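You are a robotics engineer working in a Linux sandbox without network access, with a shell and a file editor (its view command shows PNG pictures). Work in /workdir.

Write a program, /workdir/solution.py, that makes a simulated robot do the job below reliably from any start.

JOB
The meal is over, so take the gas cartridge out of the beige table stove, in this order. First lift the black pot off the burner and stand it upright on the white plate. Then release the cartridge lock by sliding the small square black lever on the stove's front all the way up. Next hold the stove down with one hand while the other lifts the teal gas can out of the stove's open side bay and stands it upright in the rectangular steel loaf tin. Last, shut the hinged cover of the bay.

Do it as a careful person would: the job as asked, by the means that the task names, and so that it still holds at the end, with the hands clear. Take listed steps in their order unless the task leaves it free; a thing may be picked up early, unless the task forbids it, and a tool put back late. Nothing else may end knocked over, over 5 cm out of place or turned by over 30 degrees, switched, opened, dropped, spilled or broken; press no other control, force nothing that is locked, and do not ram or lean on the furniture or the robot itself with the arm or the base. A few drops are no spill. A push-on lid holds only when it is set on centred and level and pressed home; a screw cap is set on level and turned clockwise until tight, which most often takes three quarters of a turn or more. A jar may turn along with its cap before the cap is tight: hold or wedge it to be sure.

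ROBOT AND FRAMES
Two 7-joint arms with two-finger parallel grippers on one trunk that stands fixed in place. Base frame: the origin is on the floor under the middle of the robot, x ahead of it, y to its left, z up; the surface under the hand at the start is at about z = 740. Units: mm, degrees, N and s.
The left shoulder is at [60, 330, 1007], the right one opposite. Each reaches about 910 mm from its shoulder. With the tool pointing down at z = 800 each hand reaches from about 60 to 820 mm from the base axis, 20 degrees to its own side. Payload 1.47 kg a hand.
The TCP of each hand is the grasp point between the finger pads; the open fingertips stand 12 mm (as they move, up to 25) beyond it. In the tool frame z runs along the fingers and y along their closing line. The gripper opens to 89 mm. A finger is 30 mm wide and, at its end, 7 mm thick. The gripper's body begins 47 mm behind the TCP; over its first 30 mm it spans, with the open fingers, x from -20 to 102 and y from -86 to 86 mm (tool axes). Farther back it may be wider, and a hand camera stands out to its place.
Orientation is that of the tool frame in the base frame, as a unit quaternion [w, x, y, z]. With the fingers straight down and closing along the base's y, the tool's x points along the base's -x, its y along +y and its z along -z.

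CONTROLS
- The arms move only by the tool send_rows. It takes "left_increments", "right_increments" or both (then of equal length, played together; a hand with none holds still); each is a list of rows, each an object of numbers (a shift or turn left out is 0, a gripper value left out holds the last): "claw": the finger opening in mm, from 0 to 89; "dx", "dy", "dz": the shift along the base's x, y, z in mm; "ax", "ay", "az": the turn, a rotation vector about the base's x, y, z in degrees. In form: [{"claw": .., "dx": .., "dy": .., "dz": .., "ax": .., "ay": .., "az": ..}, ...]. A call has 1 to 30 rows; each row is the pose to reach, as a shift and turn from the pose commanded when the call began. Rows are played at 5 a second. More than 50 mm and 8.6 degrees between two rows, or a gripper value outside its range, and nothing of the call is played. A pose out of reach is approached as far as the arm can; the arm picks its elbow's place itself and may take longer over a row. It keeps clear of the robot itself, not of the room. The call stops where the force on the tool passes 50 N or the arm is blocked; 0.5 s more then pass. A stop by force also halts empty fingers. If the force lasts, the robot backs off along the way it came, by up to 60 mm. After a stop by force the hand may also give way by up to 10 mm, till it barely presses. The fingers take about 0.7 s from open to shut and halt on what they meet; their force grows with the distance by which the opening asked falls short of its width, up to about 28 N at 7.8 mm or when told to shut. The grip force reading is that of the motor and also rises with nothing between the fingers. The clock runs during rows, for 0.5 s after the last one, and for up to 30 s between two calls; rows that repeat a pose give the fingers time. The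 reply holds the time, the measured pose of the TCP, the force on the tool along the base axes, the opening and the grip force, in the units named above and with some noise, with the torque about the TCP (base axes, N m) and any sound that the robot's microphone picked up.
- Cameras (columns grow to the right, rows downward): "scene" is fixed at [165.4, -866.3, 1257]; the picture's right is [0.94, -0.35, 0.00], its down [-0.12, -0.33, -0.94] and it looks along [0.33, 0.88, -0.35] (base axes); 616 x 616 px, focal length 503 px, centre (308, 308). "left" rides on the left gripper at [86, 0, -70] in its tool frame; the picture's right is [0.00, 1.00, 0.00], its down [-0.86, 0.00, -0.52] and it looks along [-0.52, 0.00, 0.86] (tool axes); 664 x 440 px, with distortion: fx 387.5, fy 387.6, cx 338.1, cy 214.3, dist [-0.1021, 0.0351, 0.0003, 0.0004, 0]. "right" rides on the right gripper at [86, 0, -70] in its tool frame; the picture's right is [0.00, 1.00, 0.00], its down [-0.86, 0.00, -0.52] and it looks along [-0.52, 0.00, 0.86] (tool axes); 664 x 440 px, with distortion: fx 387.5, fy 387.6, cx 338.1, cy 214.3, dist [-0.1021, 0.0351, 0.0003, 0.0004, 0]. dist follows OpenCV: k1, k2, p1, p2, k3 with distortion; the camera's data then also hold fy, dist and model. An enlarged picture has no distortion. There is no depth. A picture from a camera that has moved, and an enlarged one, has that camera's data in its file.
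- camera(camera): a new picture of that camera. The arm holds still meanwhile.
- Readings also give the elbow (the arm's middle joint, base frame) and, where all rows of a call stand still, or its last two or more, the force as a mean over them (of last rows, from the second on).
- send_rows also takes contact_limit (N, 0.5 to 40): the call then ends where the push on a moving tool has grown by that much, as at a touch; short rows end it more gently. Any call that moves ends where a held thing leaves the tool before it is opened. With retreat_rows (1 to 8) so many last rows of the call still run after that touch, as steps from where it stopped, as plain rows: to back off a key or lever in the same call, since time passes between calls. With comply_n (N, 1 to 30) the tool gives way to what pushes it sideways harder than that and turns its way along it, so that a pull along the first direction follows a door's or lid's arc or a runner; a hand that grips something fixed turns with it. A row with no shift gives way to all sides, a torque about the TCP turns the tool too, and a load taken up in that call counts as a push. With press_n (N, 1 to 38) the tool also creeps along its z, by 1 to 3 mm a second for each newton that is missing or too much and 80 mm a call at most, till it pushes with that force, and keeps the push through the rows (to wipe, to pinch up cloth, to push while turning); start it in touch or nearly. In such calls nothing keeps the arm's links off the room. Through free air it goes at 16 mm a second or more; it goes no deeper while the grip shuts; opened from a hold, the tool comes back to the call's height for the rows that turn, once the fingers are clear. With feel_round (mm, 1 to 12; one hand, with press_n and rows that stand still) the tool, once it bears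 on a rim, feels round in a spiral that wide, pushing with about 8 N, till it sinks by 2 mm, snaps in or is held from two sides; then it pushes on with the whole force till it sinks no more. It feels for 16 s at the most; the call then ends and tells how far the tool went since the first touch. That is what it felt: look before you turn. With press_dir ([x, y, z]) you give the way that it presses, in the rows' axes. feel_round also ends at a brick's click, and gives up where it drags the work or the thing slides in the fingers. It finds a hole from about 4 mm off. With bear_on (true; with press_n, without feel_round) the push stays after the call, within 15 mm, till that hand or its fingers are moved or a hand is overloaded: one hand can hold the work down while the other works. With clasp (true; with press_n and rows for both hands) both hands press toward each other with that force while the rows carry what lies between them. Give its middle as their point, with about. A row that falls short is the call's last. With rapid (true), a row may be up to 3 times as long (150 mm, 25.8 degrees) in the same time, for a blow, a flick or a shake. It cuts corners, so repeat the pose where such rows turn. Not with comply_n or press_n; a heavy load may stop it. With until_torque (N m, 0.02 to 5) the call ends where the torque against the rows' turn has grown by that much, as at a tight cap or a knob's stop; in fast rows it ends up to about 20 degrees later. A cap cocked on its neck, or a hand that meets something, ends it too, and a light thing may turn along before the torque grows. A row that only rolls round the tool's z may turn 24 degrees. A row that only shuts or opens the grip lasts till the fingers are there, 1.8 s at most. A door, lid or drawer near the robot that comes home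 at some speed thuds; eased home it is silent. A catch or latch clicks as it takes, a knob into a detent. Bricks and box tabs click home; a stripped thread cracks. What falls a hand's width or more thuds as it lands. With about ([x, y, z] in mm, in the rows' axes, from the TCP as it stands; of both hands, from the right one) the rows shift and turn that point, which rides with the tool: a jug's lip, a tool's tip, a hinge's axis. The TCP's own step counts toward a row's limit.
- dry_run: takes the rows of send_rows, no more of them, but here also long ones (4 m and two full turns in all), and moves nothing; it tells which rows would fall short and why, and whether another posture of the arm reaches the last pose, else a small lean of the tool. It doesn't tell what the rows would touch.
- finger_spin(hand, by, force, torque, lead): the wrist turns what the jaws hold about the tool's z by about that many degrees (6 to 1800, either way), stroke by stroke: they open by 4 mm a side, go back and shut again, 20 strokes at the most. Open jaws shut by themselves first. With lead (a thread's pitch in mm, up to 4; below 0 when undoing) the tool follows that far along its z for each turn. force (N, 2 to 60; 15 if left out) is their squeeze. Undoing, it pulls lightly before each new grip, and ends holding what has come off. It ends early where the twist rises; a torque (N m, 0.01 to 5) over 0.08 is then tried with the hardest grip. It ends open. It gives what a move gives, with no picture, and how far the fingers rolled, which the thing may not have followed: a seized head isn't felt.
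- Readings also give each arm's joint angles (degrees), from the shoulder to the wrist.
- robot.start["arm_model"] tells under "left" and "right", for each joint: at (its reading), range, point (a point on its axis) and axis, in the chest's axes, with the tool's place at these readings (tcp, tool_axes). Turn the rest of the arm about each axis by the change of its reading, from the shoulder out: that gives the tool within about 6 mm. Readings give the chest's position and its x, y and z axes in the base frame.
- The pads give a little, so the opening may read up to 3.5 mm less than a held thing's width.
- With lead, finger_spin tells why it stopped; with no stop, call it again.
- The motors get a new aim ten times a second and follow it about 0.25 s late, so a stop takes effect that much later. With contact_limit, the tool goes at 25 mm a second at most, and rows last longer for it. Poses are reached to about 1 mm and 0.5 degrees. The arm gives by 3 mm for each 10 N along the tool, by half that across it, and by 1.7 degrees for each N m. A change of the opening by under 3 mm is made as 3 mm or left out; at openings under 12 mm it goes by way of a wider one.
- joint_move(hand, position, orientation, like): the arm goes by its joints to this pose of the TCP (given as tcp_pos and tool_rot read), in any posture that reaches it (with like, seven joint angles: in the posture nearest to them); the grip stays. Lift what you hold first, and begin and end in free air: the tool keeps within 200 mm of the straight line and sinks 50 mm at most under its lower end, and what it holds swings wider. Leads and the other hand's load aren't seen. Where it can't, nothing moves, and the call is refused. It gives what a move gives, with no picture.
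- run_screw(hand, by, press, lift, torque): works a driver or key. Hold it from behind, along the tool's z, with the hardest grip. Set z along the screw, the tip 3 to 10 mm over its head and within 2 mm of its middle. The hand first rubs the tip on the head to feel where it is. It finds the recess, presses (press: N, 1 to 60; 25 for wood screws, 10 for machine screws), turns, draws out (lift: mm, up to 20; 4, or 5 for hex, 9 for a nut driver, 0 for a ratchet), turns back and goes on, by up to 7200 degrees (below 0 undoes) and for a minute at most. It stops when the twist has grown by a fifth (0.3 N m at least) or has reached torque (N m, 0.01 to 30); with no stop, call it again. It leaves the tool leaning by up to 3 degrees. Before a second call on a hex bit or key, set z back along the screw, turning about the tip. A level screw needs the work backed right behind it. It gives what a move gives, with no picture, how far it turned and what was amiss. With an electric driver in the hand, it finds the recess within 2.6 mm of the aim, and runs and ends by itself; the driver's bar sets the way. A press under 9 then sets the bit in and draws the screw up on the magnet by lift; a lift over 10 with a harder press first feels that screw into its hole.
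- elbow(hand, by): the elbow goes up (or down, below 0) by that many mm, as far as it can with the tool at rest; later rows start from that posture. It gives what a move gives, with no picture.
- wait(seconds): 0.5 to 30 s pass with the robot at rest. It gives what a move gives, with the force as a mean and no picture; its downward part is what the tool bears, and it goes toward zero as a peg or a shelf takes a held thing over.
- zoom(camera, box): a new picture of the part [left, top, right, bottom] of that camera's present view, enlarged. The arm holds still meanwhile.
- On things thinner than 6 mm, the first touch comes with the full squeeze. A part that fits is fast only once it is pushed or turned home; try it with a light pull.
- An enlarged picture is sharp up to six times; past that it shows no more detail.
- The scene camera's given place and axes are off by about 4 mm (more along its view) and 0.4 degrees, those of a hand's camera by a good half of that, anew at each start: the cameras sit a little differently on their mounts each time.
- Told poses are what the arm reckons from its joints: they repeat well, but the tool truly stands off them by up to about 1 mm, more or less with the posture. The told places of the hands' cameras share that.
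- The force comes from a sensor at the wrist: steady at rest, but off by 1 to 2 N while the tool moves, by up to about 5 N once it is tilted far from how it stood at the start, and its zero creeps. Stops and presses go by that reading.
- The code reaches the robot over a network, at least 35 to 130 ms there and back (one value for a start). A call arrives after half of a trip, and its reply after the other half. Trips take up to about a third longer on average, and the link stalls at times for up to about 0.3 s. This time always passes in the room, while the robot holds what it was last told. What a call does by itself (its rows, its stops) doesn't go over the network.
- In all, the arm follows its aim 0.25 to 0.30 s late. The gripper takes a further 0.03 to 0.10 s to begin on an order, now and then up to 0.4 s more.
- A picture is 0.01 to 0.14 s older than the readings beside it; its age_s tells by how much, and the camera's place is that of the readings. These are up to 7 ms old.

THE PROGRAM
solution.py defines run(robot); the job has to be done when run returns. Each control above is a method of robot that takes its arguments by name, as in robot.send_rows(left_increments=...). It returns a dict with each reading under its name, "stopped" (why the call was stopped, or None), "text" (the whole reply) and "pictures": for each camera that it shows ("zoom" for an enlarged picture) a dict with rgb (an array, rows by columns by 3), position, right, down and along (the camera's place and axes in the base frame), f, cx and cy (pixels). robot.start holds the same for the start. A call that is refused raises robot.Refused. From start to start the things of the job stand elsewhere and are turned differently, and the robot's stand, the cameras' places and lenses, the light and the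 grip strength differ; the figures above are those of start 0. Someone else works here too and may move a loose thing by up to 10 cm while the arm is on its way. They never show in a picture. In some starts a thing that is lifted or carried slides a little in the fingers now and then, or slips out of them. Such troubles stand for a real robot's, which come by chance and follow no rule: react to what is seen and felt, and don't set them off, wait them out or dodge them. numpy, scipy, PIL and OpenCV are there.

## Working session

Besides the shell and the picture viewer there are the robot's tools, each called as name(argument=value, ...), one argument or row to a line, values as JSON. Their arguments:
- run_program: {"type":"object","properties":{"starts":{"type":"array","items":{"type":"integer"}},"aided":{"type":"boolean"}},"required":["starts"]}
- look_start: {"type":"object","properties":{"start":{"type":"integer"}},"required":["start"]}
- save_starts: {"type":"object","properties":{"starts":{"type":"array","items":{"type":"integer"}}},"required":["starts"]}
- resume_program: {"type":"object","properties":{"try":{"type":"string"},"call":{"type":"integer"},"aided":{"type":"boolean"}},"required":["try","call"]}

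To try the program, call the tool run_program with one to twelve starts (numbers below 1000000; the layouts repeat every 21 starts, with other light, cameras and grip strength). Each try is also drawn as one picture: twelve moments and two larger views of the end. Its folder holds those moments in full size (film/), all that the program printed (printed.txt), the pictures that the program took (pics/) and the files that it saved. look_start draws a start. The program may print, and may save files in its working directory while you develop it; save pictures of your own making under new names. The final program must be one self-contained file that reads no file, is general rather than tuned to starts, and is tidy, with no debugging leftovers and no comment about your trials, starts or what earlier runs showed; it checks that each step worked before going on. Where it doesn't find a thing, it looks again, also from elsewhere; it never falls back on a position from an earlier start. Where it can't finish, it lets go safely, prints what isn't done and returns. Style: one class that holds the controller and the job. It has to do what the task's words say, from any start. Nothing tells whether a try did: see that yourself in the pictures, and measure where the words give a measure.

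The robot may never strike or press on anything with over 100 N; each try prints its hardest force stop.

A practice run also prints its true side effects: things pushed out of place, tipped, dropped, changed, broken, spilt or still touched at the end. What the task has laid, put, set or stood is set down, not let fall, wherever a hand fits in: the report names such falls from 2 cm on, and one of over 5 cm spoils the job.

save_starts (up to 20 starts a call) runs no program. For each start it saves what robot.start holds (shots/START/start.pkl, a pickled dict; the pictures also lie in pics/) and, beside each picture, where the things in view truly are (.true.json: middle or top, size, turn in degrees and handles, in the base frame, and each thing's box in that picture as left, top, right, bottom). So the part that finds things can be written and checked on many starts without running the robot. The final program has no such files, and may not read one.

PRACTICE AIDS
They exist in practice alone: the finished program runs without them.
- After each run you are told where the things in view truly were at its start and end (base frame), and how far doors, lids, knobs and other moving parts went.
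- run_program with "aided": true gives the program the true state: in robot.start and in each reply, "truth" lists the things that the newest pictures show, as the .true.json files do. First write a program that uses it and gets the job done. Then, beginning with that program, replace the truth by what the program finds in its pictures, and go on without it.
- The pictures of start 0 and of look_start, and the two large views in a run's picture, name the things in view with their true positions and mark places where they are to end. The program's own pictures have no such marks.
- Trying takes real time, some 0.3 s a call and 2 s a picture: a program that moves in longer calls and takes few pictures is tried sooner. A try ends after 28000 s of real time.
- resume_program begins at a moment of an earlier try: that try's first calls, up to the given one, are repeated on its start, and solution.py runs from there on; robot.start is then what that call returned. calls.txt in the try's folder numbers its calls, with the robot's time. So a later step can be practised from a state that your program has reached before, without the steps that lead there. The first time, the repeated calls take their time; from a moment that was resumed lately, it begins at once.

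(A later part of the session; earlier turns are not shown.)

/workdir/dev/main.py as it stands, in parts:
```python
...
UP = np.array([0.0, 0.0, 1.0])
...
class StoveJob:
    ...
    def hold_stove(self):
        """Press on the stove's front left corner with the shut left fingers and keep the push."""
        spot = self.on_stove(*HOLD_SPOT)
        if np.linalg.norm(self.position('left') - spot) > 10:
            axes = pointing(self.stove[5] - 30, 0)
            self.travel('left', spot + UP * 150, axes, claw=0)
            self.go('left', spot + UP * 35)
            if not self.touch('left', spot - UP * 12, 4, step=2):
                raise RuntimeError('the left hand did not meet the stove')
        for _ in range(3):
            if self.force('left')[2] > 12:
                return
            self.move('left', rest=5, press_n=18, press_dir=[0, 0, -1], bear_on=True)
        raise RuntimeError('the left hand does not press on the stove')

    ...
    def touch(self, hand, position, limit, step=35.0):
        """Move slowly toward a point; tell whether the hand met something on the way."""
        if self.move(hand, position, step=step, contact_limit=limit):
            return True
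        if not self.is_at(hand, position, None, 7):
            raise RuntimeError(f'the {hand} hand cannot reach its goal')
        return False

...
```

run_program(
  starts=[100,101,102,103,104,105],
  aided=true,
)

```text
start 100: the program ran to its end; ended at 241 s after 160 calls; force stops 1, the hardest at 50 N; side effects: none; picture: runs/018_start100/film.png
truly, at the start (base frame, mm): earthenware pot middle [431.0, 52.0, 887.0], turned 86.0 degrees; lunch plate middle [872.0, 153.0, 751.0], turned 89.0 degrees; gas can lock lever middle [283.0, -30.0, 774.0], slid to 25.0 (shut 0.0, open 25.0); table gas stove middle [428.0, 7.0, 794.0], turned -94.0 degrees; butane can middle [421.0, -109.0, 844.0], turned 86.0 degrees; steel loaf tin middle [755.0, -92.0, 770.0], turned 152.0 degrees; gas can cover middle [417.0, -171.0, 870.0], turned to 110.0 degrees (shut 0.0, open 110.0); gas can claw middle [364.0, -92.0, 818.0], slid to 50.0 (shut 0.0, open 50.0); rice bowl middle [380.0, 300.0, 768.0], turned 90.0 degrees; table gas stove knob knob middle [279.0, -97.0, 783.0], turned to 0.0 degrees (shut 0.0, open 150.0); spoon middle [399.0, 400.0, 743.0], turned 8.0 degrees; chilli middle [409.0, -361.0, 752.0], turned 102.0 degrees; chilli middle [440.0, -363.0, 752.0], turned 98.0 degrees; bamboo basket middle [455.0, -370.0, 758.0], turned 90.0 degrees; chopstick middle [400.0, 440.0, 741.0], turned 8.0 degrees; chilli middle [470.0, -365.0, 752.0], turned 94.0 degrees
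truly, at the end (base frame, mm): earthenware pot middle [871.0, 150.0, 787.0], turned 117.0 degrees; lunch plate middle [872.0, 153.0, 751.0], turned 89.0 degrees; gas can lock lever middle [283.0, -30.0, 799.0], slid to 0.2 (shut 0.0, open 25.0); table gas stove middle [428.0, 7.0, 794.0], turned -94.0 degrees; butane can middle [755.0, -92.0, 836.0], turned 129.0 degrees; steel loaf tin middle [755.0, -92.0, 770.0], turned 152.0 degrees; gas can cover middle [422.0, -108.0, 824.0], turned to -0.0 degrees (shut 0.0, open 110.0); rice bowl middle [380.0, 300.0, 768.0], turned 90.0 degrees; chilli middle [409.0, -361.0, 752.0], turned 102.0 degrees; chilli middle [440.0, -363.0, 752.0], turned 98.0 degrees; bamboo basket middle [455.0, -370.0, 758.0], turned 90.0 degrees; chilli middle [470.0, -365.0, 752.0], turned 94.0 degrees; chilli middle [500.0, -366.0, 752.0], turned 90.0 degrees; spoon middle [399.0, 400.0, 743.0], turned 8.0 degrees; gas can claw middle [368.0, -43.0, 818.0], slid to 0.3 (shut 0.0, open 50.0); gas regulator pin middle [315.0, -101.0, 784.0], slid to 0.0 (shut 0.0, open 2.0)
truly, parts that move: gas can lock lever slides from 0 (shut) to 25 (open) mm: 25 at the start, 0 to 25 on the way, 0.2 at the end; gas can cover turns from 0 (shut) to 110 (open) degrees: 110 at the start, -0 to 110 on the way, -0 at the end; gas can claw slides from 0 (shut) to 50 (open) mm: 50 at the start, 0 to 50 on the way, 0.3 at the end; table gas stove knob knob turns from 0 (shut) to 150 (open) degrees: 0 at the start, 0 to 0 on the way, 0 at the end; gas regulator pin slides from 0 (shut) to 2 (open) mm: 0 at the start, 0 to 0 on the way, 0 at the end
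FAILED move_can 0 the can slipped out of the fingers
The pot is on the plate, the gas can is in the tin and the cover is shut.

start 101: the program ran to its end; ended at 277 s after 187 calls; force stops 0; side effects: stone pot was dropped, not set down; gas can was dropped, not set down; picture: runs/018_start101/film.png
truly, at the start (base frame, mm): earthenware pot middle [450.0, 145.0, 887.0], turned 90.0 degrees; lunch plate middle [764.0, 109.0, 751.0], turned -11.0 degrees; gas can lock lever middle [308.0, 53.0, 774.0], slid to 25.0 (shut 0.0, open 25.0); table gas stove middle [450.0, 100.0, 794.0], turned -90.0 degrees; butane can middle [452.0, -17.0, 844.0], turned 90.0 degrees; steel loaf tin middle [818.0, -141.0, 770.0], turned -128.0 degrees; gas can cover middle [453.0, -78.0, 870.0], turned to 110.0 degrees (shut 0.0, open 110.0); rice bowl middle [430.0, 350.0, 768.0], turned 90.0 degrees; gas can claw middle [394.0, -4.0, 818.0], slid to 50.0 (shut 0.0, open 50.0); table gas stove knob knob middle [309.0, -15.0, 783.0], turned to 0.0 degrees (shut 0.0, open 150.0); spoon middle [449.0, 450.0, 743.0], turned 8.0 degrees; chopstick middle [450.0, 490.0, 741.0], turned 8.0 degrees; chilli middle [459.0, -311.0, 752.0], turned 102.0 degrees; chopstick middle [450.0, 506.0, 741.0], turned 8.0 degrees; chilli middle [490.0, -313.0, 752.0], turned 98.0 degrees; bamboo basket middle [505.0, -320.0, 758.0], turned 90.0 degrees
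truly, at the end (base frame, mm): earthenware pot middle [803.0, 91.0, 787.0], turned 148.0 degrees; lunch plate middle [804.0, 94.0, 751.0], turned -7.0 degrees; gas can lock lever middle [307.0, 51.0, 799.0], slid to 0.2 (shut 0.0, open 25.0); table gas stove middle [448.0, 100.0, 794.0], turned -89.0 degrees; butane can middle [819.0, -142.0, 836.0], turned 122.0 degrees; steel loaf tin middle [818.0, -141.0, 770.0], turned -128.0 degrees; gas can cover middle [452.0, -15.0, 824.0], turned to -0.0 degrees (shut 0.0, open 110.0); rice bowl middle [430.0, 350.0, 768.0], turned 90.0 degrees; chilli middle [459.0, -311.0, 752.0], turned 102.0 degrees; chilli middle [490.0, -313.0, 752.0], turned 98.0 degrees; bamboo basket middle [505.0, -320.0, 758.0], turned 90.0 degrees; chilli middle [520.0, -315.0, 752.0], turned 94.0 degrees; chilli middle [550.0, -316.0, 752.0], turned 90.0 degrees
truly, parts that move: gas can lock lever slides from 0 (shut) to 25 (open) mm: 25 at the start, 0 to 25 on the way, 0.2 at the end; gas can cover turns from 0 (shut) to 110 (open) degrees: 110 at the start, -0 to 110 on the way, -0 at the end; gas can claw slides from 0 (shut) to 50 (open) mm: 50 at the start, 0 to 50 on the way, 0 at the end; table gas stove knob knob turns from 0 (shut) to 150 (open) degrees: 0 at the start, 0 to 0 on the way, 0 at the end; gas regulator pin slides from 0 (shut) to 2 (open) mm: 0 at the start, 0 to 0 on the way, 0 at the end
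FAILED move_pot 0 the pot slipped out of the fingers
FAILED move_can 0 the can slipped out of the fingers
The pot is on the plate, the gas can is in the tin and the cover is shut.

start 102: the program ran to its end; ended at 240 s after 160 calls; force stops 0; side effects: none; picture: runs/018_start102/film.png
truly, at the start (base frame, mm): earthenware pot middle [500.0, 95.0, 887.0], turned 90.0 degrees; lunch plate middle [751.0, 123.0, 751.0], turned 84.0 degrees; gas can lock lever middle [358.0, 3.0, 774.0], slid to 25.0 (shut 0.0, open 25.0); table gas stove middle [500.0, 50.0, 794.0], turned -90.0 degrees; butane can middle [502.0, -67.0, 844.0], turned 90.0 degrees; steel loaf tin middle [783.0, -146.0, 770.0], turned 148.0 degrees; gas can cover middle [503.0, -128.0, 870.0], turned to 110.0 degrees (shut 0.0, open 110.0); gas can claw middle [444.0, -54.0, 818.0], slid to 50.0 (shut 0.0, open 50.0); table gas stove knob knob middle [359.0, -65.0, 783.0], turned to 0.0 degrees (shut 0.0, open 150.0); rice bowl middle [480.0, 300.0, 768.0], turned 90.0 degrees
truly, at the end (base frame, mm): earthenware pot middle [750.0, 121.0, 787.0], turned 112.0 degrees; lunch plate middle [750.0, 123.0, 751.0], turned 84.0 degrees; gas can lock lever middle [359.0, 2.0, 799.0], slid to 0.2 (shut 0.0, open 25.0); table gas stove middle [500.0, 50.0, 794.0], turned -90.0 degrees; butane can middle [784.0, -145.0, 836.0], turned 123.0 degrees; steel loaf tin middle [783.0, -146.0, 770.0], turned 148.0 degrees; gas can cover middle [503.0, -66.0, 824.0], turned to -0.0 degrees (shut 0.0, open 110.0); rice bowl middle [480.0, 300.0, 768.0], turned 90.0 degrees; chilli middle [509.0, -361.0, 752.0], turned 102.0 degrees; chilli middle [540.0, -363.0, 752.0],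 turned 98.0 degrees; bamboo basket middle [555.0, -370.0, 758.0], turned 90.0 degrees; gas regulator pin middle [396.0, -67.0, 784.0], slid to 0.0 (shut 0.0, open 2.0); table gas stove knob knob middle [359.0, -65.0, 783.0], turned to 0.0 degrees (shut 0.0, open 150.0); chopstick middle [500.0, 440.0, 741.0], turned 8.0 degrees; chilli middle [570.0, -365.0, 752.0], turned 94.0 degrees; spoon middle [499.0, 400.0, 743.0], turned 8.0 degrees
truly, parts that move: gas can lock lever slides from 0 (shut) to 25 (open) mm: 25 at the start, 0 to 25 on the way, 0.2 at the end; gas can cover turns from 0 (shut) to 110 (open) degrees: 110 at the start, -0 to 110 on the way, -0 at the end; gas can claw slides from 0 (shut) to 50 (open) mm: 50 at the start, 0 to 50 on the way, 0.3 at the end; table gas stove knob knob turns from 0 (shut) to 150 (open) degrees: 0 at the start, 0 to 0 on the way, 0 at the end; gas regulator pin slides from 0 (shut) to 2 (open) mm: 0 at the start, 0 to 0 on the way, 0 at the end
FAILED move_can 0 the can slipped out of the fingers
The pot is on the plate, the gas can is in the tin and the cover is shut.

start 103: the program ran to its end; ended at 292 s after 190 calls; force stops 0; side effects: stone pot was dropped, not set down; earthenware pot was let fall 11 cm into its place; picture: runs/018_start103/film.png
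truly, at the start (base frame, mm): earthenware pot middle [446.0, 77.0, 887.0], turned 88.0 degrees; lunch plate middle [720.0, 86.0, 751.0], turned 111.0 degrees; gas can lock lever middle [301.0, -10.0, 774.0], slid to 25.0 (shut 0.0, open 25.0); table gas stove middle [444.0, 32.0, 794.0], turned -92.0 degrees; butane can middle [441.0, -84.0, 844.0], turned 88.0 degrees; steel loaf tin middle [757.0, -151.0, 770.0], turned 23.0 degrees; gas can cover middle [440.0, -146.0, 870.0], turned to 110.0 degrees (shut 0.0, open 110.0); gas can claw middle [384.0, -69.0, 818.0], slid to 50.0 (shut 0.0, open 50.0); gas regulator pin middle [335.0, -80.0, 784.0], slid to 0.0 (shut 0.0, open 2.0); table gas stove knob knob middle [299.0, -77.0, 783.0], turned to 0.0 degrees (shut 0.0, open 150.0); chilli middle [459.0, -360.0, 752.0], turned 102.0 degrees; chilli middle [490.0, -362.0, 752.0], turned 98.0 degrees; bamboo basket middle [505.0, -370.0, 758.0], turned 90.0 degrees; chilli middle [520.0, -364.0, 752.0], turned 94.0 degrees; chilli middle [550.0, -366.0, 752.0], turned 90.0 degrees; rice bowl middle [430.0, 300.0, 768.0], turned 90.0 degrees
truly, at the end (base frame, mm): earthenware pot middle [717.0, 82.0, 787.0], turned 109.0 degrees; lunch plate middle [718.0, 85.0, 751.0], turned 111.0 degrees; gas can lock lever middle [301.0, -10.0, 799.0], slid to 0.2 (shut 0.0, open 25.0); table gas stove middle [444.0, 32.0, 794.0], turned -92.0 degrees; butane can middle [757.0, -151.0, 836.0], turned 122.0 degrees; steel loaf tin middle [757.0, -151.0, 770.0], turned 23.0 degrees; gas can cover middle [442.0, -84.0, 824.0], turned to -0.0 degrees (shut 0.0, open 110.0); rice bowl middle [430.0, 300.0, 768.0], turned 90.0 degrees; chilli middle [459.0, -360.0, 752.0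], turned 102.0 degrees; chilli middle [490.0, -362.0, 752.0], turned 98.0 degrees; bamboo basket middle [505.0, -370.0, 758.0], turned 90.0 degrees; chilli middle [520.0, -364.0, 752.0], turned 94.0 degrees; spoon middle [449.0, 400.0, 743.0], turned 8.0 degrees; chilli middle [550.0, -366.0, 752.0], turned 90.0 degrees; chopstick middle [450.0, 440.0, 741.0], turned 8.0 degrees; chopstick middle [450.0, 456.0, 741.0], turned 8.0 degrees
truly, parts that move: gas can lock lever slides from 0 (shut) to 25 (open) mm: 25 at the start, -0 to 25 on the way, 0.2 at the end; gas can cover turns from 0 (shut) to 110 (open) degrees: 110 at the start, -0 to 110 on the way, -0 at the end; gas can claw slides from 0 (shut) to 50 (open) mm: 50 at the start, 0 to 50 on the way, 0 at the end; gas regulator pin slides from 0 (shut) to 2 (open) mm: 0 at the start, 0 to 0 on the way, 0 at the end; table gas stove knob knob turns from 0 (shut) to 150 (open) degrees: 0 at the start, 0 to 0 on the way, 0 at the end
FAILED move_pot 0 the pot slipped out of the fingers
FAILED move_can 0 the can slipped out of the fingers
The pot is on the plate, the gas can is in the tin and the cover is shut.

start 104: the program ran to its end; ended at 249 s after 168 calls; force stops 0; side effects: none; picture: runs/018_start104/film.png
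truly, at the start (base frame, mm): earthenware pot middle [410.0, 24.0, 887.0], turned 93.0 degrees; lunch plate middle [810.0, -11.0, 751.0], turned 178.0 degrees; gas can lock lever middle [275.0, -77.0, 774.0], slid to 25.0 (shut 0.0, open 25.0); table gas stove middle [413.0, -21.0, 794.0], turned -87.0 degrees; butane can middle [422.0, -137.0, 844.0], turned 93.0 degrees; steel loaf tin middle [838.0, -234.0, 770.0], turned -156.0 degrees; gas can cover middle [426.0, -198.0, 870.0], turned to 110.0 degrees (shut 0.0, open 110.0); gas can claw middle [363.0, -128.0, 818.0], slid to 50.0 (shut 0.0, open 50.0); gas regulator pin middle [316.0, -143.0, 784.0], slid to 0.0 (shut 0.0, open 2.0); table gas stove knob knob middle [279.0, -144.0, 783.0], turned to 0.0 degrees (shut 0.0, open 150.0); rice bowl middle [380.0, 250.0, 768.0], turned 90.0 degrees; chilli middle [409.0, -410.0, 752.0], turned 102.0 degrees; chilli middle [440.0, -412.0, 752.0], turned 98.0 degrees; bamboo basket middle [455.0, -420.0, 758.0], turned 90.0 degrees; chilli middle [470.0, -414.0, 752.0], turned 94.0 degrees; chilli middle [500.0, -416.0, 752.0], turned 90.0 degrees
truly, at the end (base frame, mm): earthenware pot middle [809.0, -14.0, 787.0], turned 107.0 degrees; lunch plate middle [810.0, -11.0, 751.0], turned 178.0 degrees; gas can lock lever middle [275.0, -77.0, 799.0], slid to 0.4 (shut 0.0, open 25.0); table gas stove middle [413.0, -21.0, 794.0], turned -87.0 degrees; butane can middle [838.0, -233.0, 836.0], turned 115.0 degrees; steel loaf tin middle [837.0, -234.0, 770.0], turned -156.0 degrees; gas can cover middle [423.0, -136.0, 824.0], turned to -0.0 degrees (shut 0.0, open 110.0); rice bowl middle [380.0, 250.0, 768.0], turned 90.0 degrees; gas can claw middle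 [360.0, -79.0, 818.0], slid to 0.7 (shut 0.0, open 50.0); gas regulator pin middle [316.0, -144.0, 784.0], slid to 0.0 (shut 0.0, open 2.0); spoon middle [399.0, 350.0, 743.0], turned 8.0 degrees; chopstick middle [400.0, 390.0, 741.0], turned 8.0 degrees; chilli middle [409.0, -410.0, 752.0], turned 102.0 degrees; table gas stove knob knob middle [279.0, -144.0, 783.0], turned to 0.0 degrees (shut 0.0, open 150.0); chilli middle [440.0, -412.0, 752.0], turned 98.0 degrees; bamboo basket middle [455.0, -420.0, 758.0], turned 90.0 degrees
truly, parts that move: gas can lock lever slides from 0 (shut) to 25 (open) mm: 25 at the start, 0.2 to 25 on the way, 0.4 at the end; gas can cover turns from 0 (shut) to 110 (open) degrees: 110 at the start, -0 to 110 on the way, -0 at the end; gas can claw slides from 0 (shut) to 50 (open) mm: 50 at the start, 0.4 to 50 on the way, 0.7 at the end; gas regulator pin slides from 0 (shut) to 2 (open) mm: 0 at the start, 0 to 0 on the way, 0 at the end; table gas stove knob knob turns from 0 (shut) to 150 (open) degrees: 0 at the start, 0 to 0 on the way, 0 at the end
FAILED move_can 0 the can slipped out of the fingers
The pot is on the plate, the gas can is in the tin and the cover is shut.

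start 105: the program ran to its end; ended at 274 s after 177 calls; force stops 0; side effects: none; picture: runs/018_start105/film.png
truly, at the start (base frame, mm): earthenware pot middle [450.0, 95.0, 887.0], turned 90.0 degrees; lunch plate middle [817.0, -47.0, 751.0], turned 83.0 degrees; gas can lock lever middle [308.0, 3.0, 774.0], slid to 25.0 (shut 0.0, open 25.0); table gas stove middle [450.0, 50.0, 794.0], turned -90.0 degrees; butane can middle [452.0, -66.0, 844.0], turned 90.0 degrees; steel loaf tin middle [768.0, -244.0, 770.0], turned 2.0 degrees; gas can cover middle [453.0, -128.0, 870.0], turned to 110.0 degrees (shut 0.0, open 110.0); gas can claw middle [394.0, -54.0, 818.0], slid to 50.0 (shut 0.0, open 50.0); rice bowl middle [430.0, 300.0, 768.0], turned 90.0 degrees; chilli middle [459.0, -360.0, 752.0], turned 102.0 degrees; table gas stove knob knob middle [309.0, -65.0, 783.0], turned to 0.0 degrees (shut 0.0, open 150.0); chilli middle [490.0, -362.0, 752.0], turned 98.0 degrees; bamboo basket middle [505.0, -370.0, 758.0], turned 90.0 degrees; chilli middle [520.0, -364.0, 752.0], turned 94.0 degrees; chilli middle [550.0, -366.0, 752.0], turned 90.0 degrees
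truly, at the end (base frame, mm): earthenware pot middle [815.0, -48.0, 787.0], turned 103.0 degrees; lunch plate middle [816.0, -47.0, 751.0], turned 83.0 degrees; gas can lock lever middle [309.0, 2.0, 799.0], slid to 0.2 (shut 0.0, open 25.0); table gas stove middle [450.0, 50.0, 794.0], turned -90.0 degrees; butane can middle [768.0, -243.0, 836.0], turned 122.0 degrees; steel loaf tin middle [768.0, -244.0, 770.0], turned 2.0 degrees; gas can cover middle [453.0, -65.0, 824.0], turned to -0.0 degrees (shut 0.0, open 110.0); rice bowl middle [430.0, 300.0, 768.0], turned 90.0 degrees; chilli middle [459.0, -360.0, 752.0], turned 102.0 degrees; chilli middle [490.0, -362.0, 752.0], turned 98.0 degrees; bamboo basket middle [505.0, -370.0, 758.0], turned 90.0 degrees; chilli middle [520.0, -364.0, 752.0], turned 94.0 degrees; spoon middle [449.0, 400.0, 743.0], turned 8.0 degrees; chopstick middle [450.0, 440.0, 741.0], turned 8.0 degrees; chilli middle [550.0, -366.0, 752.0], turned 90.0 degrees; chopstick middle [450.0, 456.0, 741.0], turned 8.0 degrees
truly, parts that move: gas can lock lever slides from 0 (shut) to 25 (open) mm: 25 at the start, -0 to 25 on the way, 0.2 at the end; gas can cover turns from 0 (shut) to 110 (open) degrees: 110 at the start, -0 to 110 on the way, -0 at the end; gas can claw slides from 0 (shut) to 50 (open) mm: 50 at the start, 0 to 50 on the way, 0.4 at the end; table gas stove knob knob turns from 0 (shut) to 150 (open) degrees: 0 at the start, 0 to 0 on the way, 0 at the end; gas regulator pin slides from 0 (shut) to 2 (open) mm: 0 at the start, 0 to 0 on the way, 0 at the end
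FAILED move_can 0 the right hand cannot reach its goal
The pot is on the plate, the gas can is in the tin and the cover is shut.
```

```bash
cd /workdir && cp dev/main.py solution.py; grep -B3 -A2 "passed its\|tool passes\|passes" runs/018_start100/log.txt | cut -c1-250; grep -n "STOP" runs/018_start100/log.txt | sed 's/ q \[.*\] / /' | cut -c1-200; echo; grep -A8 "## FAULT 105" runs/018_start105/log.txt | cut -c1-220;  grep -A45 "== move_can 1" runs/018_start105/log.txt | sed 's/ q \[.*\] / /' | cut -c1-150 | tail -38
```

```text
 99 152.1 j:move_can>hold_stove>travel L [333.6, 137.4, 1029.9] F [0.0, 0.0, 0.1] w 0.0 q [36, -28, -1, 133, 0, 75, 1] 
100 153.4 s:move_can>hold_stove>travel>go L [331.8, 137.1, 994.1] F [0.2, -0.1, -0.1] w 0.0 q [36, -28, 0, 139, 0, 69, 1] 
101 154.8 s:move_can>hold_stove>go L [333.2, 137.6, 879.4] F [0.2, -0.2, -0.1] w 0.0 q [35, -19, 0, 152, 0, 48, 1] 
102 159.3 s:move_can>hold_stove>touch L [332.4, 137.0, 844.3] F [0.3, -0.1, 0.4] w 0.0 q [35, -14, 0, 154, 0, 40, 1] STOP stopped in row 20 (left hand): the force on the tool passed its limit 
103 161.2 s:move_can>hold_stove L [332.8, 136.7, 844.3] F [-7.7, 6.0, 17.5] w 0.0 q [35, -14, 0, 154, 0, 40, 1] 
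104 162.9 j:move_can>find_can>travel R [332.4, -71.8, 1030.4] F [0.0, 0.1, 0.0] w 88.7 q [60, -24, 9, 140, -49, 72, 111] 
41: 41  65.5 s:move_pot>place_pot>seat_pot>lower>touch L [858.1, 225.7, 821.3] F [1.8, -0.5, -5.6] w 11.2 STOP stopped in row 1 (left hand): the force on the tool changed by as much
62: 63  96.5 s:release_lock>touch R [265.7, -27.5, 812.8] F [0.3, 0.3, -1.1] w 24.8 STOP stopped in row 5 (right hand): the force on the tool changed by as muc
74: 74 113.8 s:move_can>hold_stove>touch L [332.2, 137.1, 844.2] F [-0.1, 0.0, 0.4] w 0.0 STOP stopped in row 20 (left hand): the force on the tool changed by as muc
101:102 159.3 s:move_can>hold_stove>touch L [332.4, 137.0, 844.3] F [0.3, -0.1, 0.4] w 0.0 STOP stopped in row 20 (left hand): the force on the tool passed its limit 
125:130 198.2 s:move_can>place_can>lower>touch R [746.8, -94.3, 891.0] F [-0.1, 0.7, -0.8] w 61.5 STOP stopped in row 3 (right hand): the force on the tool changed by as muc
144:151 231.8 s:shut_cover>touch R [372.0, -93.9, 852.9] F [0.3, 0.1, 0.7] w 0.0 STOP stopped in row 15 (right hand): the force on the tool changed by as mu

## FAULT 105 right
102 155.8 s:move_can>place_can>lower>touch R [758.9, -243.9, 901.8] F [2.2, 1.6, 1.4] w 63.2 q [6, 32, 3, 111, 10, -13, -10] 
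!! FAILED move_can 0 RuntimeError('the right hand cannot reach its goal')
103 158.7 s:attempt>attempt>withdraw>put_back>carry>go R [760.1, -243.8, 1073.8] F [1.0, 0.8, -3.4] w 63.2 q [14, 16, -8, 103, 7, 11, -5] 
104 162.3 s:attempt>attempt>withdraw>put_back>carry>go R [443.1, -65.2, 1075.4] F [1.1, 1.2, -2.9] w 63.2 q [53, -17, 0, 130, -56, 61, 97] 
105 169.9 s:attempt>attempt>withdraw>put_back>lower>touch R [442.9, -64.4, 909.9] F [1.0, 1.2, -0.7] w 63.2 q [49, -2, 1, 140, -72, 48, 124] STOP stopped in row 6 (right hand): the force on the tool changed by as muc
106 171.6 s:attempt>attempt>withdraw>put_back>release R [443.4, -64.9, 910.0] F [0.9, 1.2, 0.1] w 84.5 q [49, -2, 1, 140, -72, 48, 124] 
107 172.6 s:attempt>attempt>withdraw>put_back>go R [391.9, -48.2, 954.8] F [0.8, 1.1, -0.1] w 84.5 q [54, -10, 6, 141, -62, 57, 118] 
108 173.8 s:attempt>attempt>withdraw>park>travel>go R [391.9, -47.8, 1029.4] F [0.9, 1.1, 0.3] w 84.5 q [54, -17, 7, 136, -55, 63, 107] 
120 197.5 s:move_can>find_can>travel>go R [359.8, -37.3, 983.6] F [0.7, 1.1, 0.2] w 84.5 
      fit v24 can [454.  -66.2 912.6   0.4   0.2  -0. ] moved 12.5 q 0.75 ERR [-0.2  0.3 -0.7] tilt 0
123 200.1 s:move_can>pick_can>travel>go R [361.2, -36.2, 971.2] F [0.9, 1.2, 0.2] w 84.5 
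124 201.2 s:move_can>pick_can>go R [405.8, -49.8, 933.5] F [1.0, 1.1, 0.2] w 84.5 
      fit v25 can [454.4 -66.3 912.2   0.1   0.   -0. ] moved 0.6 q 0.75 ERR [ 0.4 -0.2 -1.1] tilt 0
127 206.1 s:move_can>pick_can>touch R [445.7, -62.4, 897.1] F [1.1, 1.0, 0.2] w 84.5 
      fit v26 can [454.2 -66.6 912.1  -0.1  -0.   -0. ] moved 0.4 q 0.67 ERR [ 0.2 -0.7 -1.2] tilt 0
130 208.3 s:move_can>pick_can>touch R [445.5, -64.2, 897.1] F [0.8, 0.9, 0.2] w 84.5 
131 209.7 s:move_can>pick_can>grasp>grasp R [445.4, -63.8, 897.5] F [-0.6, 1.5, 2.8] w 62.9 
132 211.6 s:move_can>pick_can>touch R [445.9, -64.1, 926.6] F [0.8, 1.0, -2.9] w 62.9 
133 213.8 s:move_can>pick_can>go R [445.5, -64.2, 1076.2] F [0.8, 0.9, -3.1] w 62.9 
      fit v27 can [ 454.3  -67.1 1089.8    0.     0.1   -0. ] moved 0.4 q 0.78 ERR [ 0.3 -0.1 -1.5] tilt 0
136 216.4 s:move_can>place_can>check_tin>carry>go R [446.1, -63.5, 1076.1] F [1.0, 1.0, -3.1] w 62.9 
137 219.1 s:move_can>place_can>check_tin>carry>go R [535.3, -272.0, 1074.6] F [1.3, 1.4, -3.6] w 62.9 
138 220.2 e:move_can>place_can>check_tin>carry R [535.0, -272.5, 1076.0] F [1.2, 0.9, -3.7] w 62.9 
      fit v28 can [ 544.  -271.4 1090.     0.2    0.    -0. ] moved 0.4 q 0.75 ERR [-0.  -0.2 -2.3] tilt 0
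      fit v28 tin [ 767.7 -242.9  738.4    0.     0.     2.2] moved 0.7 q 0.76 ERR [-0.3  1.1 -1.6] tilt 0 dyaw 0.2
      fit v28 tin [ 767.5 -243.   738.7    0.     0.     2.2] moved 1.2 q 0.75 ERR [-0.5  1.  -1.3] tilt 0 dyaw 0.2
141 224.8 s:move_can>place_can>carry>go R [759.3, -244.9, 1075.6] F [1.2, 0.9, -3.4] w 62.9 
142 225.8 e:move_can>place_can>carry R [758.6, -244.5, 1075.1] F [1.3, 1.0, -3.5] w 62.9 
143 227.2 s:move_can>place_can>carry>go R [759.0, -245.2, 978.6] F [1.1, 0.7, -3.3] w 62.9 
      fit v29 can [ 768.  -243.8  992.4    0.     0.2    0. ] moved 0.5 q 0.80 ERR [-0.2  0.2 -1.9] tilt 0
146 229.9 s:move_can>place_can>carry>go R [759.0, -245.1, 957.6] F [1.2, 1.1, -3.5] w 62.9 
147 233.7 s:move_can>place_can>lower>touch R [759.0, -244.6, 889.5] F [1.2, 0.5, -0.8] w 62.9 STOP stopped in row 3 (right hand): the force on the too
148 235.4 s:move_can>place_can>release R [758.7, -244.6, 889.8] F [1.3, 0.9, -0.2] w 85.3 
149 236.8 s:move_can>place_can>go R [670.3, -255.7, 962.4] F [1.3, 1.1, -0.2] w 85.3 
      fit v30 can [ 768.  -243.5  903.8    0.1    0.3   -0. ] moved 0.2 q 0.81 ERR [-0.4 -0.4 -1.5] tilt 0
152 240.0 s:move_can>can_in_tin>travel>go R [629.3, -260.3, 998.2] F [1.5, 1.1, -0.3] w 85.3 
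      fit v31 tin [ 768.3 -242.6  738.5    0.     0.     2.1] moved 1.1 q 0.70 ERR [ 0.3  1.4 -1.5] tilt 0 dyaw 0.1
155 243.3 s:move_can>park>travel>go L [344.6, 171.4, 1021.7] F [0.0, -0.3, -0.1] w 0.0 
156 244.1 s:move_can>park>travel>go L [346.3, 171.8, 1028.5] F [-0.2, -0.3, -0.4] w 0.0 
157 245.6 j:move_can>park>travel L [400.1, 300.1, 1119.2] F [-1.0, 0.2, -0.5] w 0.0 
== shut_cover 0
158 246.6 s:shut_cover>find_stove>look_at_stove>travel>go R [629.7, -260.2, 1027.9] F [1.3, 0.8, -0.1] w 85.3 
159 249.1 j:shut_cover>find_stove>look_at_stove>travel R [369.7, -20.4, 1069.8] F [0.9, 0.9, 0.3] w 85.3 
      fit v32 stove [449.8  49.6 739.1   0.    0.   -0. ] moved 0.4 q 0.82 ERR [-0.2 -0.4 -0.9] tilt 0 dyaw -0.0
162 252.2 s:shut_cover>go R [399.7, -175.5, 997.9] F [0.5, 0.1, 0.2] w 0.0 
163 253.4 s:shut_cover>go R [399.5, -175.6, 904.3] F [0.5, 0.4, -0.1] w 0.0 
```

```bash
cd /workdir && sed -n '100,105p' runs/018_start100/calls.txt | cut -c1-400; grep -h "hold_stove>touch" runs/0{08,09,10,11,12,13,14,15,16,17,18}_*/log.txt 2>/dev/null | sed 's/.*STOP //' | sed 's/row \([0-9]\{2\}\)/row NN/' | cut -c1-70 | sort | uniq -c; grep -l "passed its" runs/*/log.txt; grep -h "passed its" runs/*/log.txt | cut -c1-110
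```

```text
100 149.6 s camera
101 152.1 s joint_move
102 153.4 s send_rows
103 154.8 s send_rows
104 159.3 s send_rows
105 161.2 s send_rows
      1  74 107.8 s:move_can>move_can>hold_stove>touch L [264.3, 222.2, 830.6]
     43 stopped in row 1 (left hand): the force on the tool changed by as much
     43 stopped in row 2 (left hand): the force on the tool changed by as much
      8 stopped in row 2 (left hand): the force on the tool passed its limit a
     23 stopped in row NN (left hand): the force on the tool changed by as muc
      1 stopped in row NN (left hand): the force on the tool passed its limit 
runs/015_start106/log.txt
runs/016_start101/log.txt
runs/016_start105/log.txt
runs/016_start107/log.txt
runs/016_start108/log.txt
runs/016_start111/log.txt
runs/018_start100/log.txt
 73 104.2 s:move_can>move_can>hold_stove>go L [334.3, 190.9, 864.6] F [0.0, 0.1, 0.3] w 0.0 q [27, -22, 0, 157
212 303.9 s:move_can>hold_stove>touch L [343.2, 221.1, 844.3] F [0.3, 0.4, 0.1] w 0.0 q [21, -21, 0, 160, 1, 4
145 200.0 s:move_can>hold_stove>touch L [343.4, 171.5, 844.8] F [-0.3, -0.2, 0.0] w 0.0 q [29, -16, 0, 156, 0,
181 246.3 s:move_can>hold_stove>touch L [345.0, 171.7, 844.7] F [-0.1, -0.5, 0.0] w 0.0 q [29, -16, 0, 156, 0,
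156 231.3 s:move_can>hold_stove>touch L [261.0, 122.9, 844.5] F [0.2, 0.3, 0.3] w 0.0 q [42, -24, 5, 163, 3, 4
162 244.8 s:move_can>hold_stove>touch L [319.1, 113.2, 844.7] F [0.0, 0.2, 1.1] w 0.0 q [36, -14, 3, 154, 2, 4
188 283.7 s:move_can>hold_stove>touch L [318.6, 112.5, 844.7] F [0.1, 0.2, 0.4] w 0.0 q [37, -14, 3, 154, 1, 4
140 197.1 s:move_can>hold_stove>touch L [294.5, 171.4, 844.3] F [-0.3, -0.7, 0.4] w 0.0 q [34, -26, 1, 164, 0,
178 245.2 s:move_can>hold_stove>touch L [294.4, 172.2, 844.4] F [-0.4, -0.5, 0.1] w 0.0 q [33, -26, 0, 164, 0,
102 159.3 s:move_can>hold_stove>touch L [332.4, 137.0, 844.3] F [0.3, -0.1, 0.4] w 0.0 q [35, -14, 0, 154, 0, 
```

```bash
cd /workdir && cat > solution.py <<'E'
import numpy as np
def run(robot):
    f=open('log.txt','w',buffering=1)
    r=robot.send_rows(left_increments=[{'dz':0}])
    def to(z): 
        nonlocal r
        r=robot.send_rows(left_increments=[{'dz':z-r['left_tcp_pos'][2]}])
    shown=set()
    for name,z0,step,lim in(('slow2',860,2,4),('one',859,27,4),('two',879,23.5,4),('slow1',852,1,3),('slow2lim2',860,2,2)):
        out=[]
        for k in range(8):
            to(z0+k*.25); d=r['left_tcp_pos'][2]-832; n=min(30,max(1,round(d/step)))
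            r=robot.send_rows(left_increments=[{'dz':-d*(i+1)/n} for i in range(n)],contact_limit=lim)
            key='passed' in r['stopped']; out.append(('X' if key else '.')+'%.1f/%.1f'%(r['left_tcp_pos'][2],r['left_ft_force'][2]))
            if key not in shown: shown.add(key); print(r['text'],file=f)
        print(name,*out,file=f)
E
```

```text
(no output)
```

resume_program(
  try="018_start100",
  call=103,
  aided=true,
)

```text
start 100: the program ran to its end; ended at 291 s after 81 calls; force stops 6, the hardest at 50 N; side effects: none; picture: runs/019_start100/film.png
truly, at the start (base frame, mm): earthenware pot middle [431.0, 52.0, 887.0], turned 86.0 degrees; lunch plate middle [872.0, 153.0, 751.0], turned 89.0 degrees; gas can lock lever middle [283.0, -30.0, 774.0], slid to 25.0 (shut 0.0, open 25.0); table gas stove middle [428.0, 7.0, 794.0], turned -94.0 degrees; butane can middle [421.0, -109.0, 844.0], turned 86.0 degrees; steel loaf tin middle [755.0, -92.0, 770.0], turned 152.0 degrees; gas can cover middle [417.0, -171.0, 870.0], turned to 110.0 degrees (shut 0.0, open 110.0); gas can claw middle [364.0, -92.0, 818.0], slid to 50.0 (shut 0.0, open 50.0); rice bowl middle [380.0, 300.0, 768.0], turned 90.0 degrees; table gas stove knob knob middle [279.0, -97.0, 783.0], turned to 0.0 degrees (shut 0.0, open 150.0); spoon middle [399.0, 400.0, 743.0], turned 8.0 degrees; chilli middle [409.0, -361.0, 752.0], turned 102.0 degrees; chilli middle [440.0, -363.0, 752.0], turned 98.0 degrees; bamboo basket middle [455.0, -370.0, 758.0], turned 90.0 degrees; chopstick middle [400.0, 440.0, 741.0], turned 8.0 degrees; chilli middle [470.0, -365.0, 752.0], turned 94.0 degrees
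truly, at the end (base frame, mm): earthenware pot middle [871.0, 150.0, 787.0], turned 117.0 degrees; lunch plate middle [872.0, 153.0, 751.0], turned 89.0 degrees; gas can lock lever middle [283.0, -30.0, 799.0], slid to 0.1 (shut 0.0, open 25.0); table gas stove middle [428.0, 7.0, 794.0], turned -94.0 degrees; butane can middle [425.0, -104.0, 844.0], turned 88.0 degrees; steel loaf tin middle [755.0, -92.0, 770.0], turned 152.0 degrees; gas can cover middle [417.0, -171.0, 870.0], turned to 110.0 degrees (shut 0.0, open 110.0); gas can claw middle [368.0, -43.0, 818.0], slid to 0.2 (shut 0.0, open 50.0); rice bowl middle [380.0, 300.0, 768.0], turned 90.0 degrees; gas regulator pin middle [315.0, -101.0, 784.0], slid to -0.0 (shut 0.0, open 2.0); table gas stove knob knob middle [279.0, -97.0, 783.0], turned to 0.0 degrees (shut 0.0, open 150.0); spoon middle [399.0, 400.0, 743.0], turned 8.0 degrees; chopstick middle [400.0, 440.0, 741.0], turned 8.0 degrees; chopstick middle [400.0, 456.0, 741.0], turned 8.0 degrees
truly, parts that move: gas can lock lever slides from 0 (shut) to 25 (open) mm: 25 at the start, 0 to 25 on the way, 0.1 at the end; gas can cover turns from 0 (shut) to 110 (open) degrees: 110 at the start, 110 to 110 on the way, 110 at the end; gas can claw slides from 0 (shut) to 50 (open) mm: 50 at the start, 0 to 50 on the way, 0.2 at the end; table gas stove knob knob turns from 0 (shut) to 150 (open) degrees: 0 at the start, 0 to 0 on the way, 0 at the end; gas regulator pin slides from 0 (shut) to 2 (open) mm: -0 at the start, -0 to -0 on the way, -0 at the end
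```

```bash
cd /workdir && cp dev/main.py solution.py; cat runs/019_*/log.txt | grep -v "^right\|^chest\|elbow\|joint" | cut -c1-420
```

```text
t: 159.3
left_tcp_pos: [333.0, 137.5, 844.2]
left_tool_rot: [-0.003, 0.955, -0.295, 0.0]
left_ft_force: [-0.4, 0.3, 0.8]
left_moment: [0.0, -0.01, 0.0]
left_width: 0.0
left_finger_force: 17.5
stopped in row 10 (left hand): the force on the tool changed by as much as was asked; the commanded pose now lies on the row's line, as far along as the tool got
slow2 .844.2/0.8 .844.2/0.5 .844.2/0.0 .844.2/0.1 .844.4/0.3 .844.3/0.0 .844.3/1.0 .844.3/0.2
t: 193.1
left_tcp_pos: [332.6, 136.7, 844.4]
left_tool_rot: [-0.003, 0.956, -0.295, 0.0]
left_ft_force: [0.2, -0.1, -0.1]
left_moment: [0.02, 0.02, -0.01]
left_width: 0.0
left_finger_force: 17.9
stops so far: 1, the hardest at 50 N
stopped in row 1 (left hand): the force on the tool passed its limit at 50 N (the readings are from after the stop); the commanded pose is now the measured one
one .844.2/-0.1 .844.3/0.0 X844.4/-0.1 X844.4/-0.1 X844.6/0.2 .844.3/4.1 .844.3/-0.1 .844.2/1.4
two .844.4/0.8 .844.5/1.0 .844.3/1.6 .844.4/-0.4 X844.4/-0.2 X844.4/1.0 .844.4/0.1 .844.3/1.1
slow1 .844.3/-0.1 .844.4/0.2 .844.3/0.1 .844.3/0.1 .844.3/-0.4 .844.5/0.6 .844.2/0.1 .844.5/0.1
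slow2lim2 .844.3/0.2 .844.4/0.2 .844.3/0.2 .844.3/0.5 .844.3/0.4 X844.2/0.5 .844.4/0.7 .844.3/0.1
```

```bash
cd /workdir && python3 - <<'E'
p='dev/main.py'; s=open(p).read()
def rep(a,b):
    global s
    assert s.count(a)==1,(s.count(a),a); s=s.replace(a,b)
rep("""            if not self.touch('left', spot - UP * 12, 4, step=2):
""","""            if self.touch('left', spot + UP * 7, 4):
                raise RuntimeError('something is in the way of the left hand')
            if not self.touch('left', spot - UP * 12, 3, step=0.8):
""")
open(p,'w').write(s)
E
cat dev/main.py dev/dbg.py > solution.py; python3 -c "import solution"; awk 'length>120' dev/main.py | wc -l
```

```text
0
```

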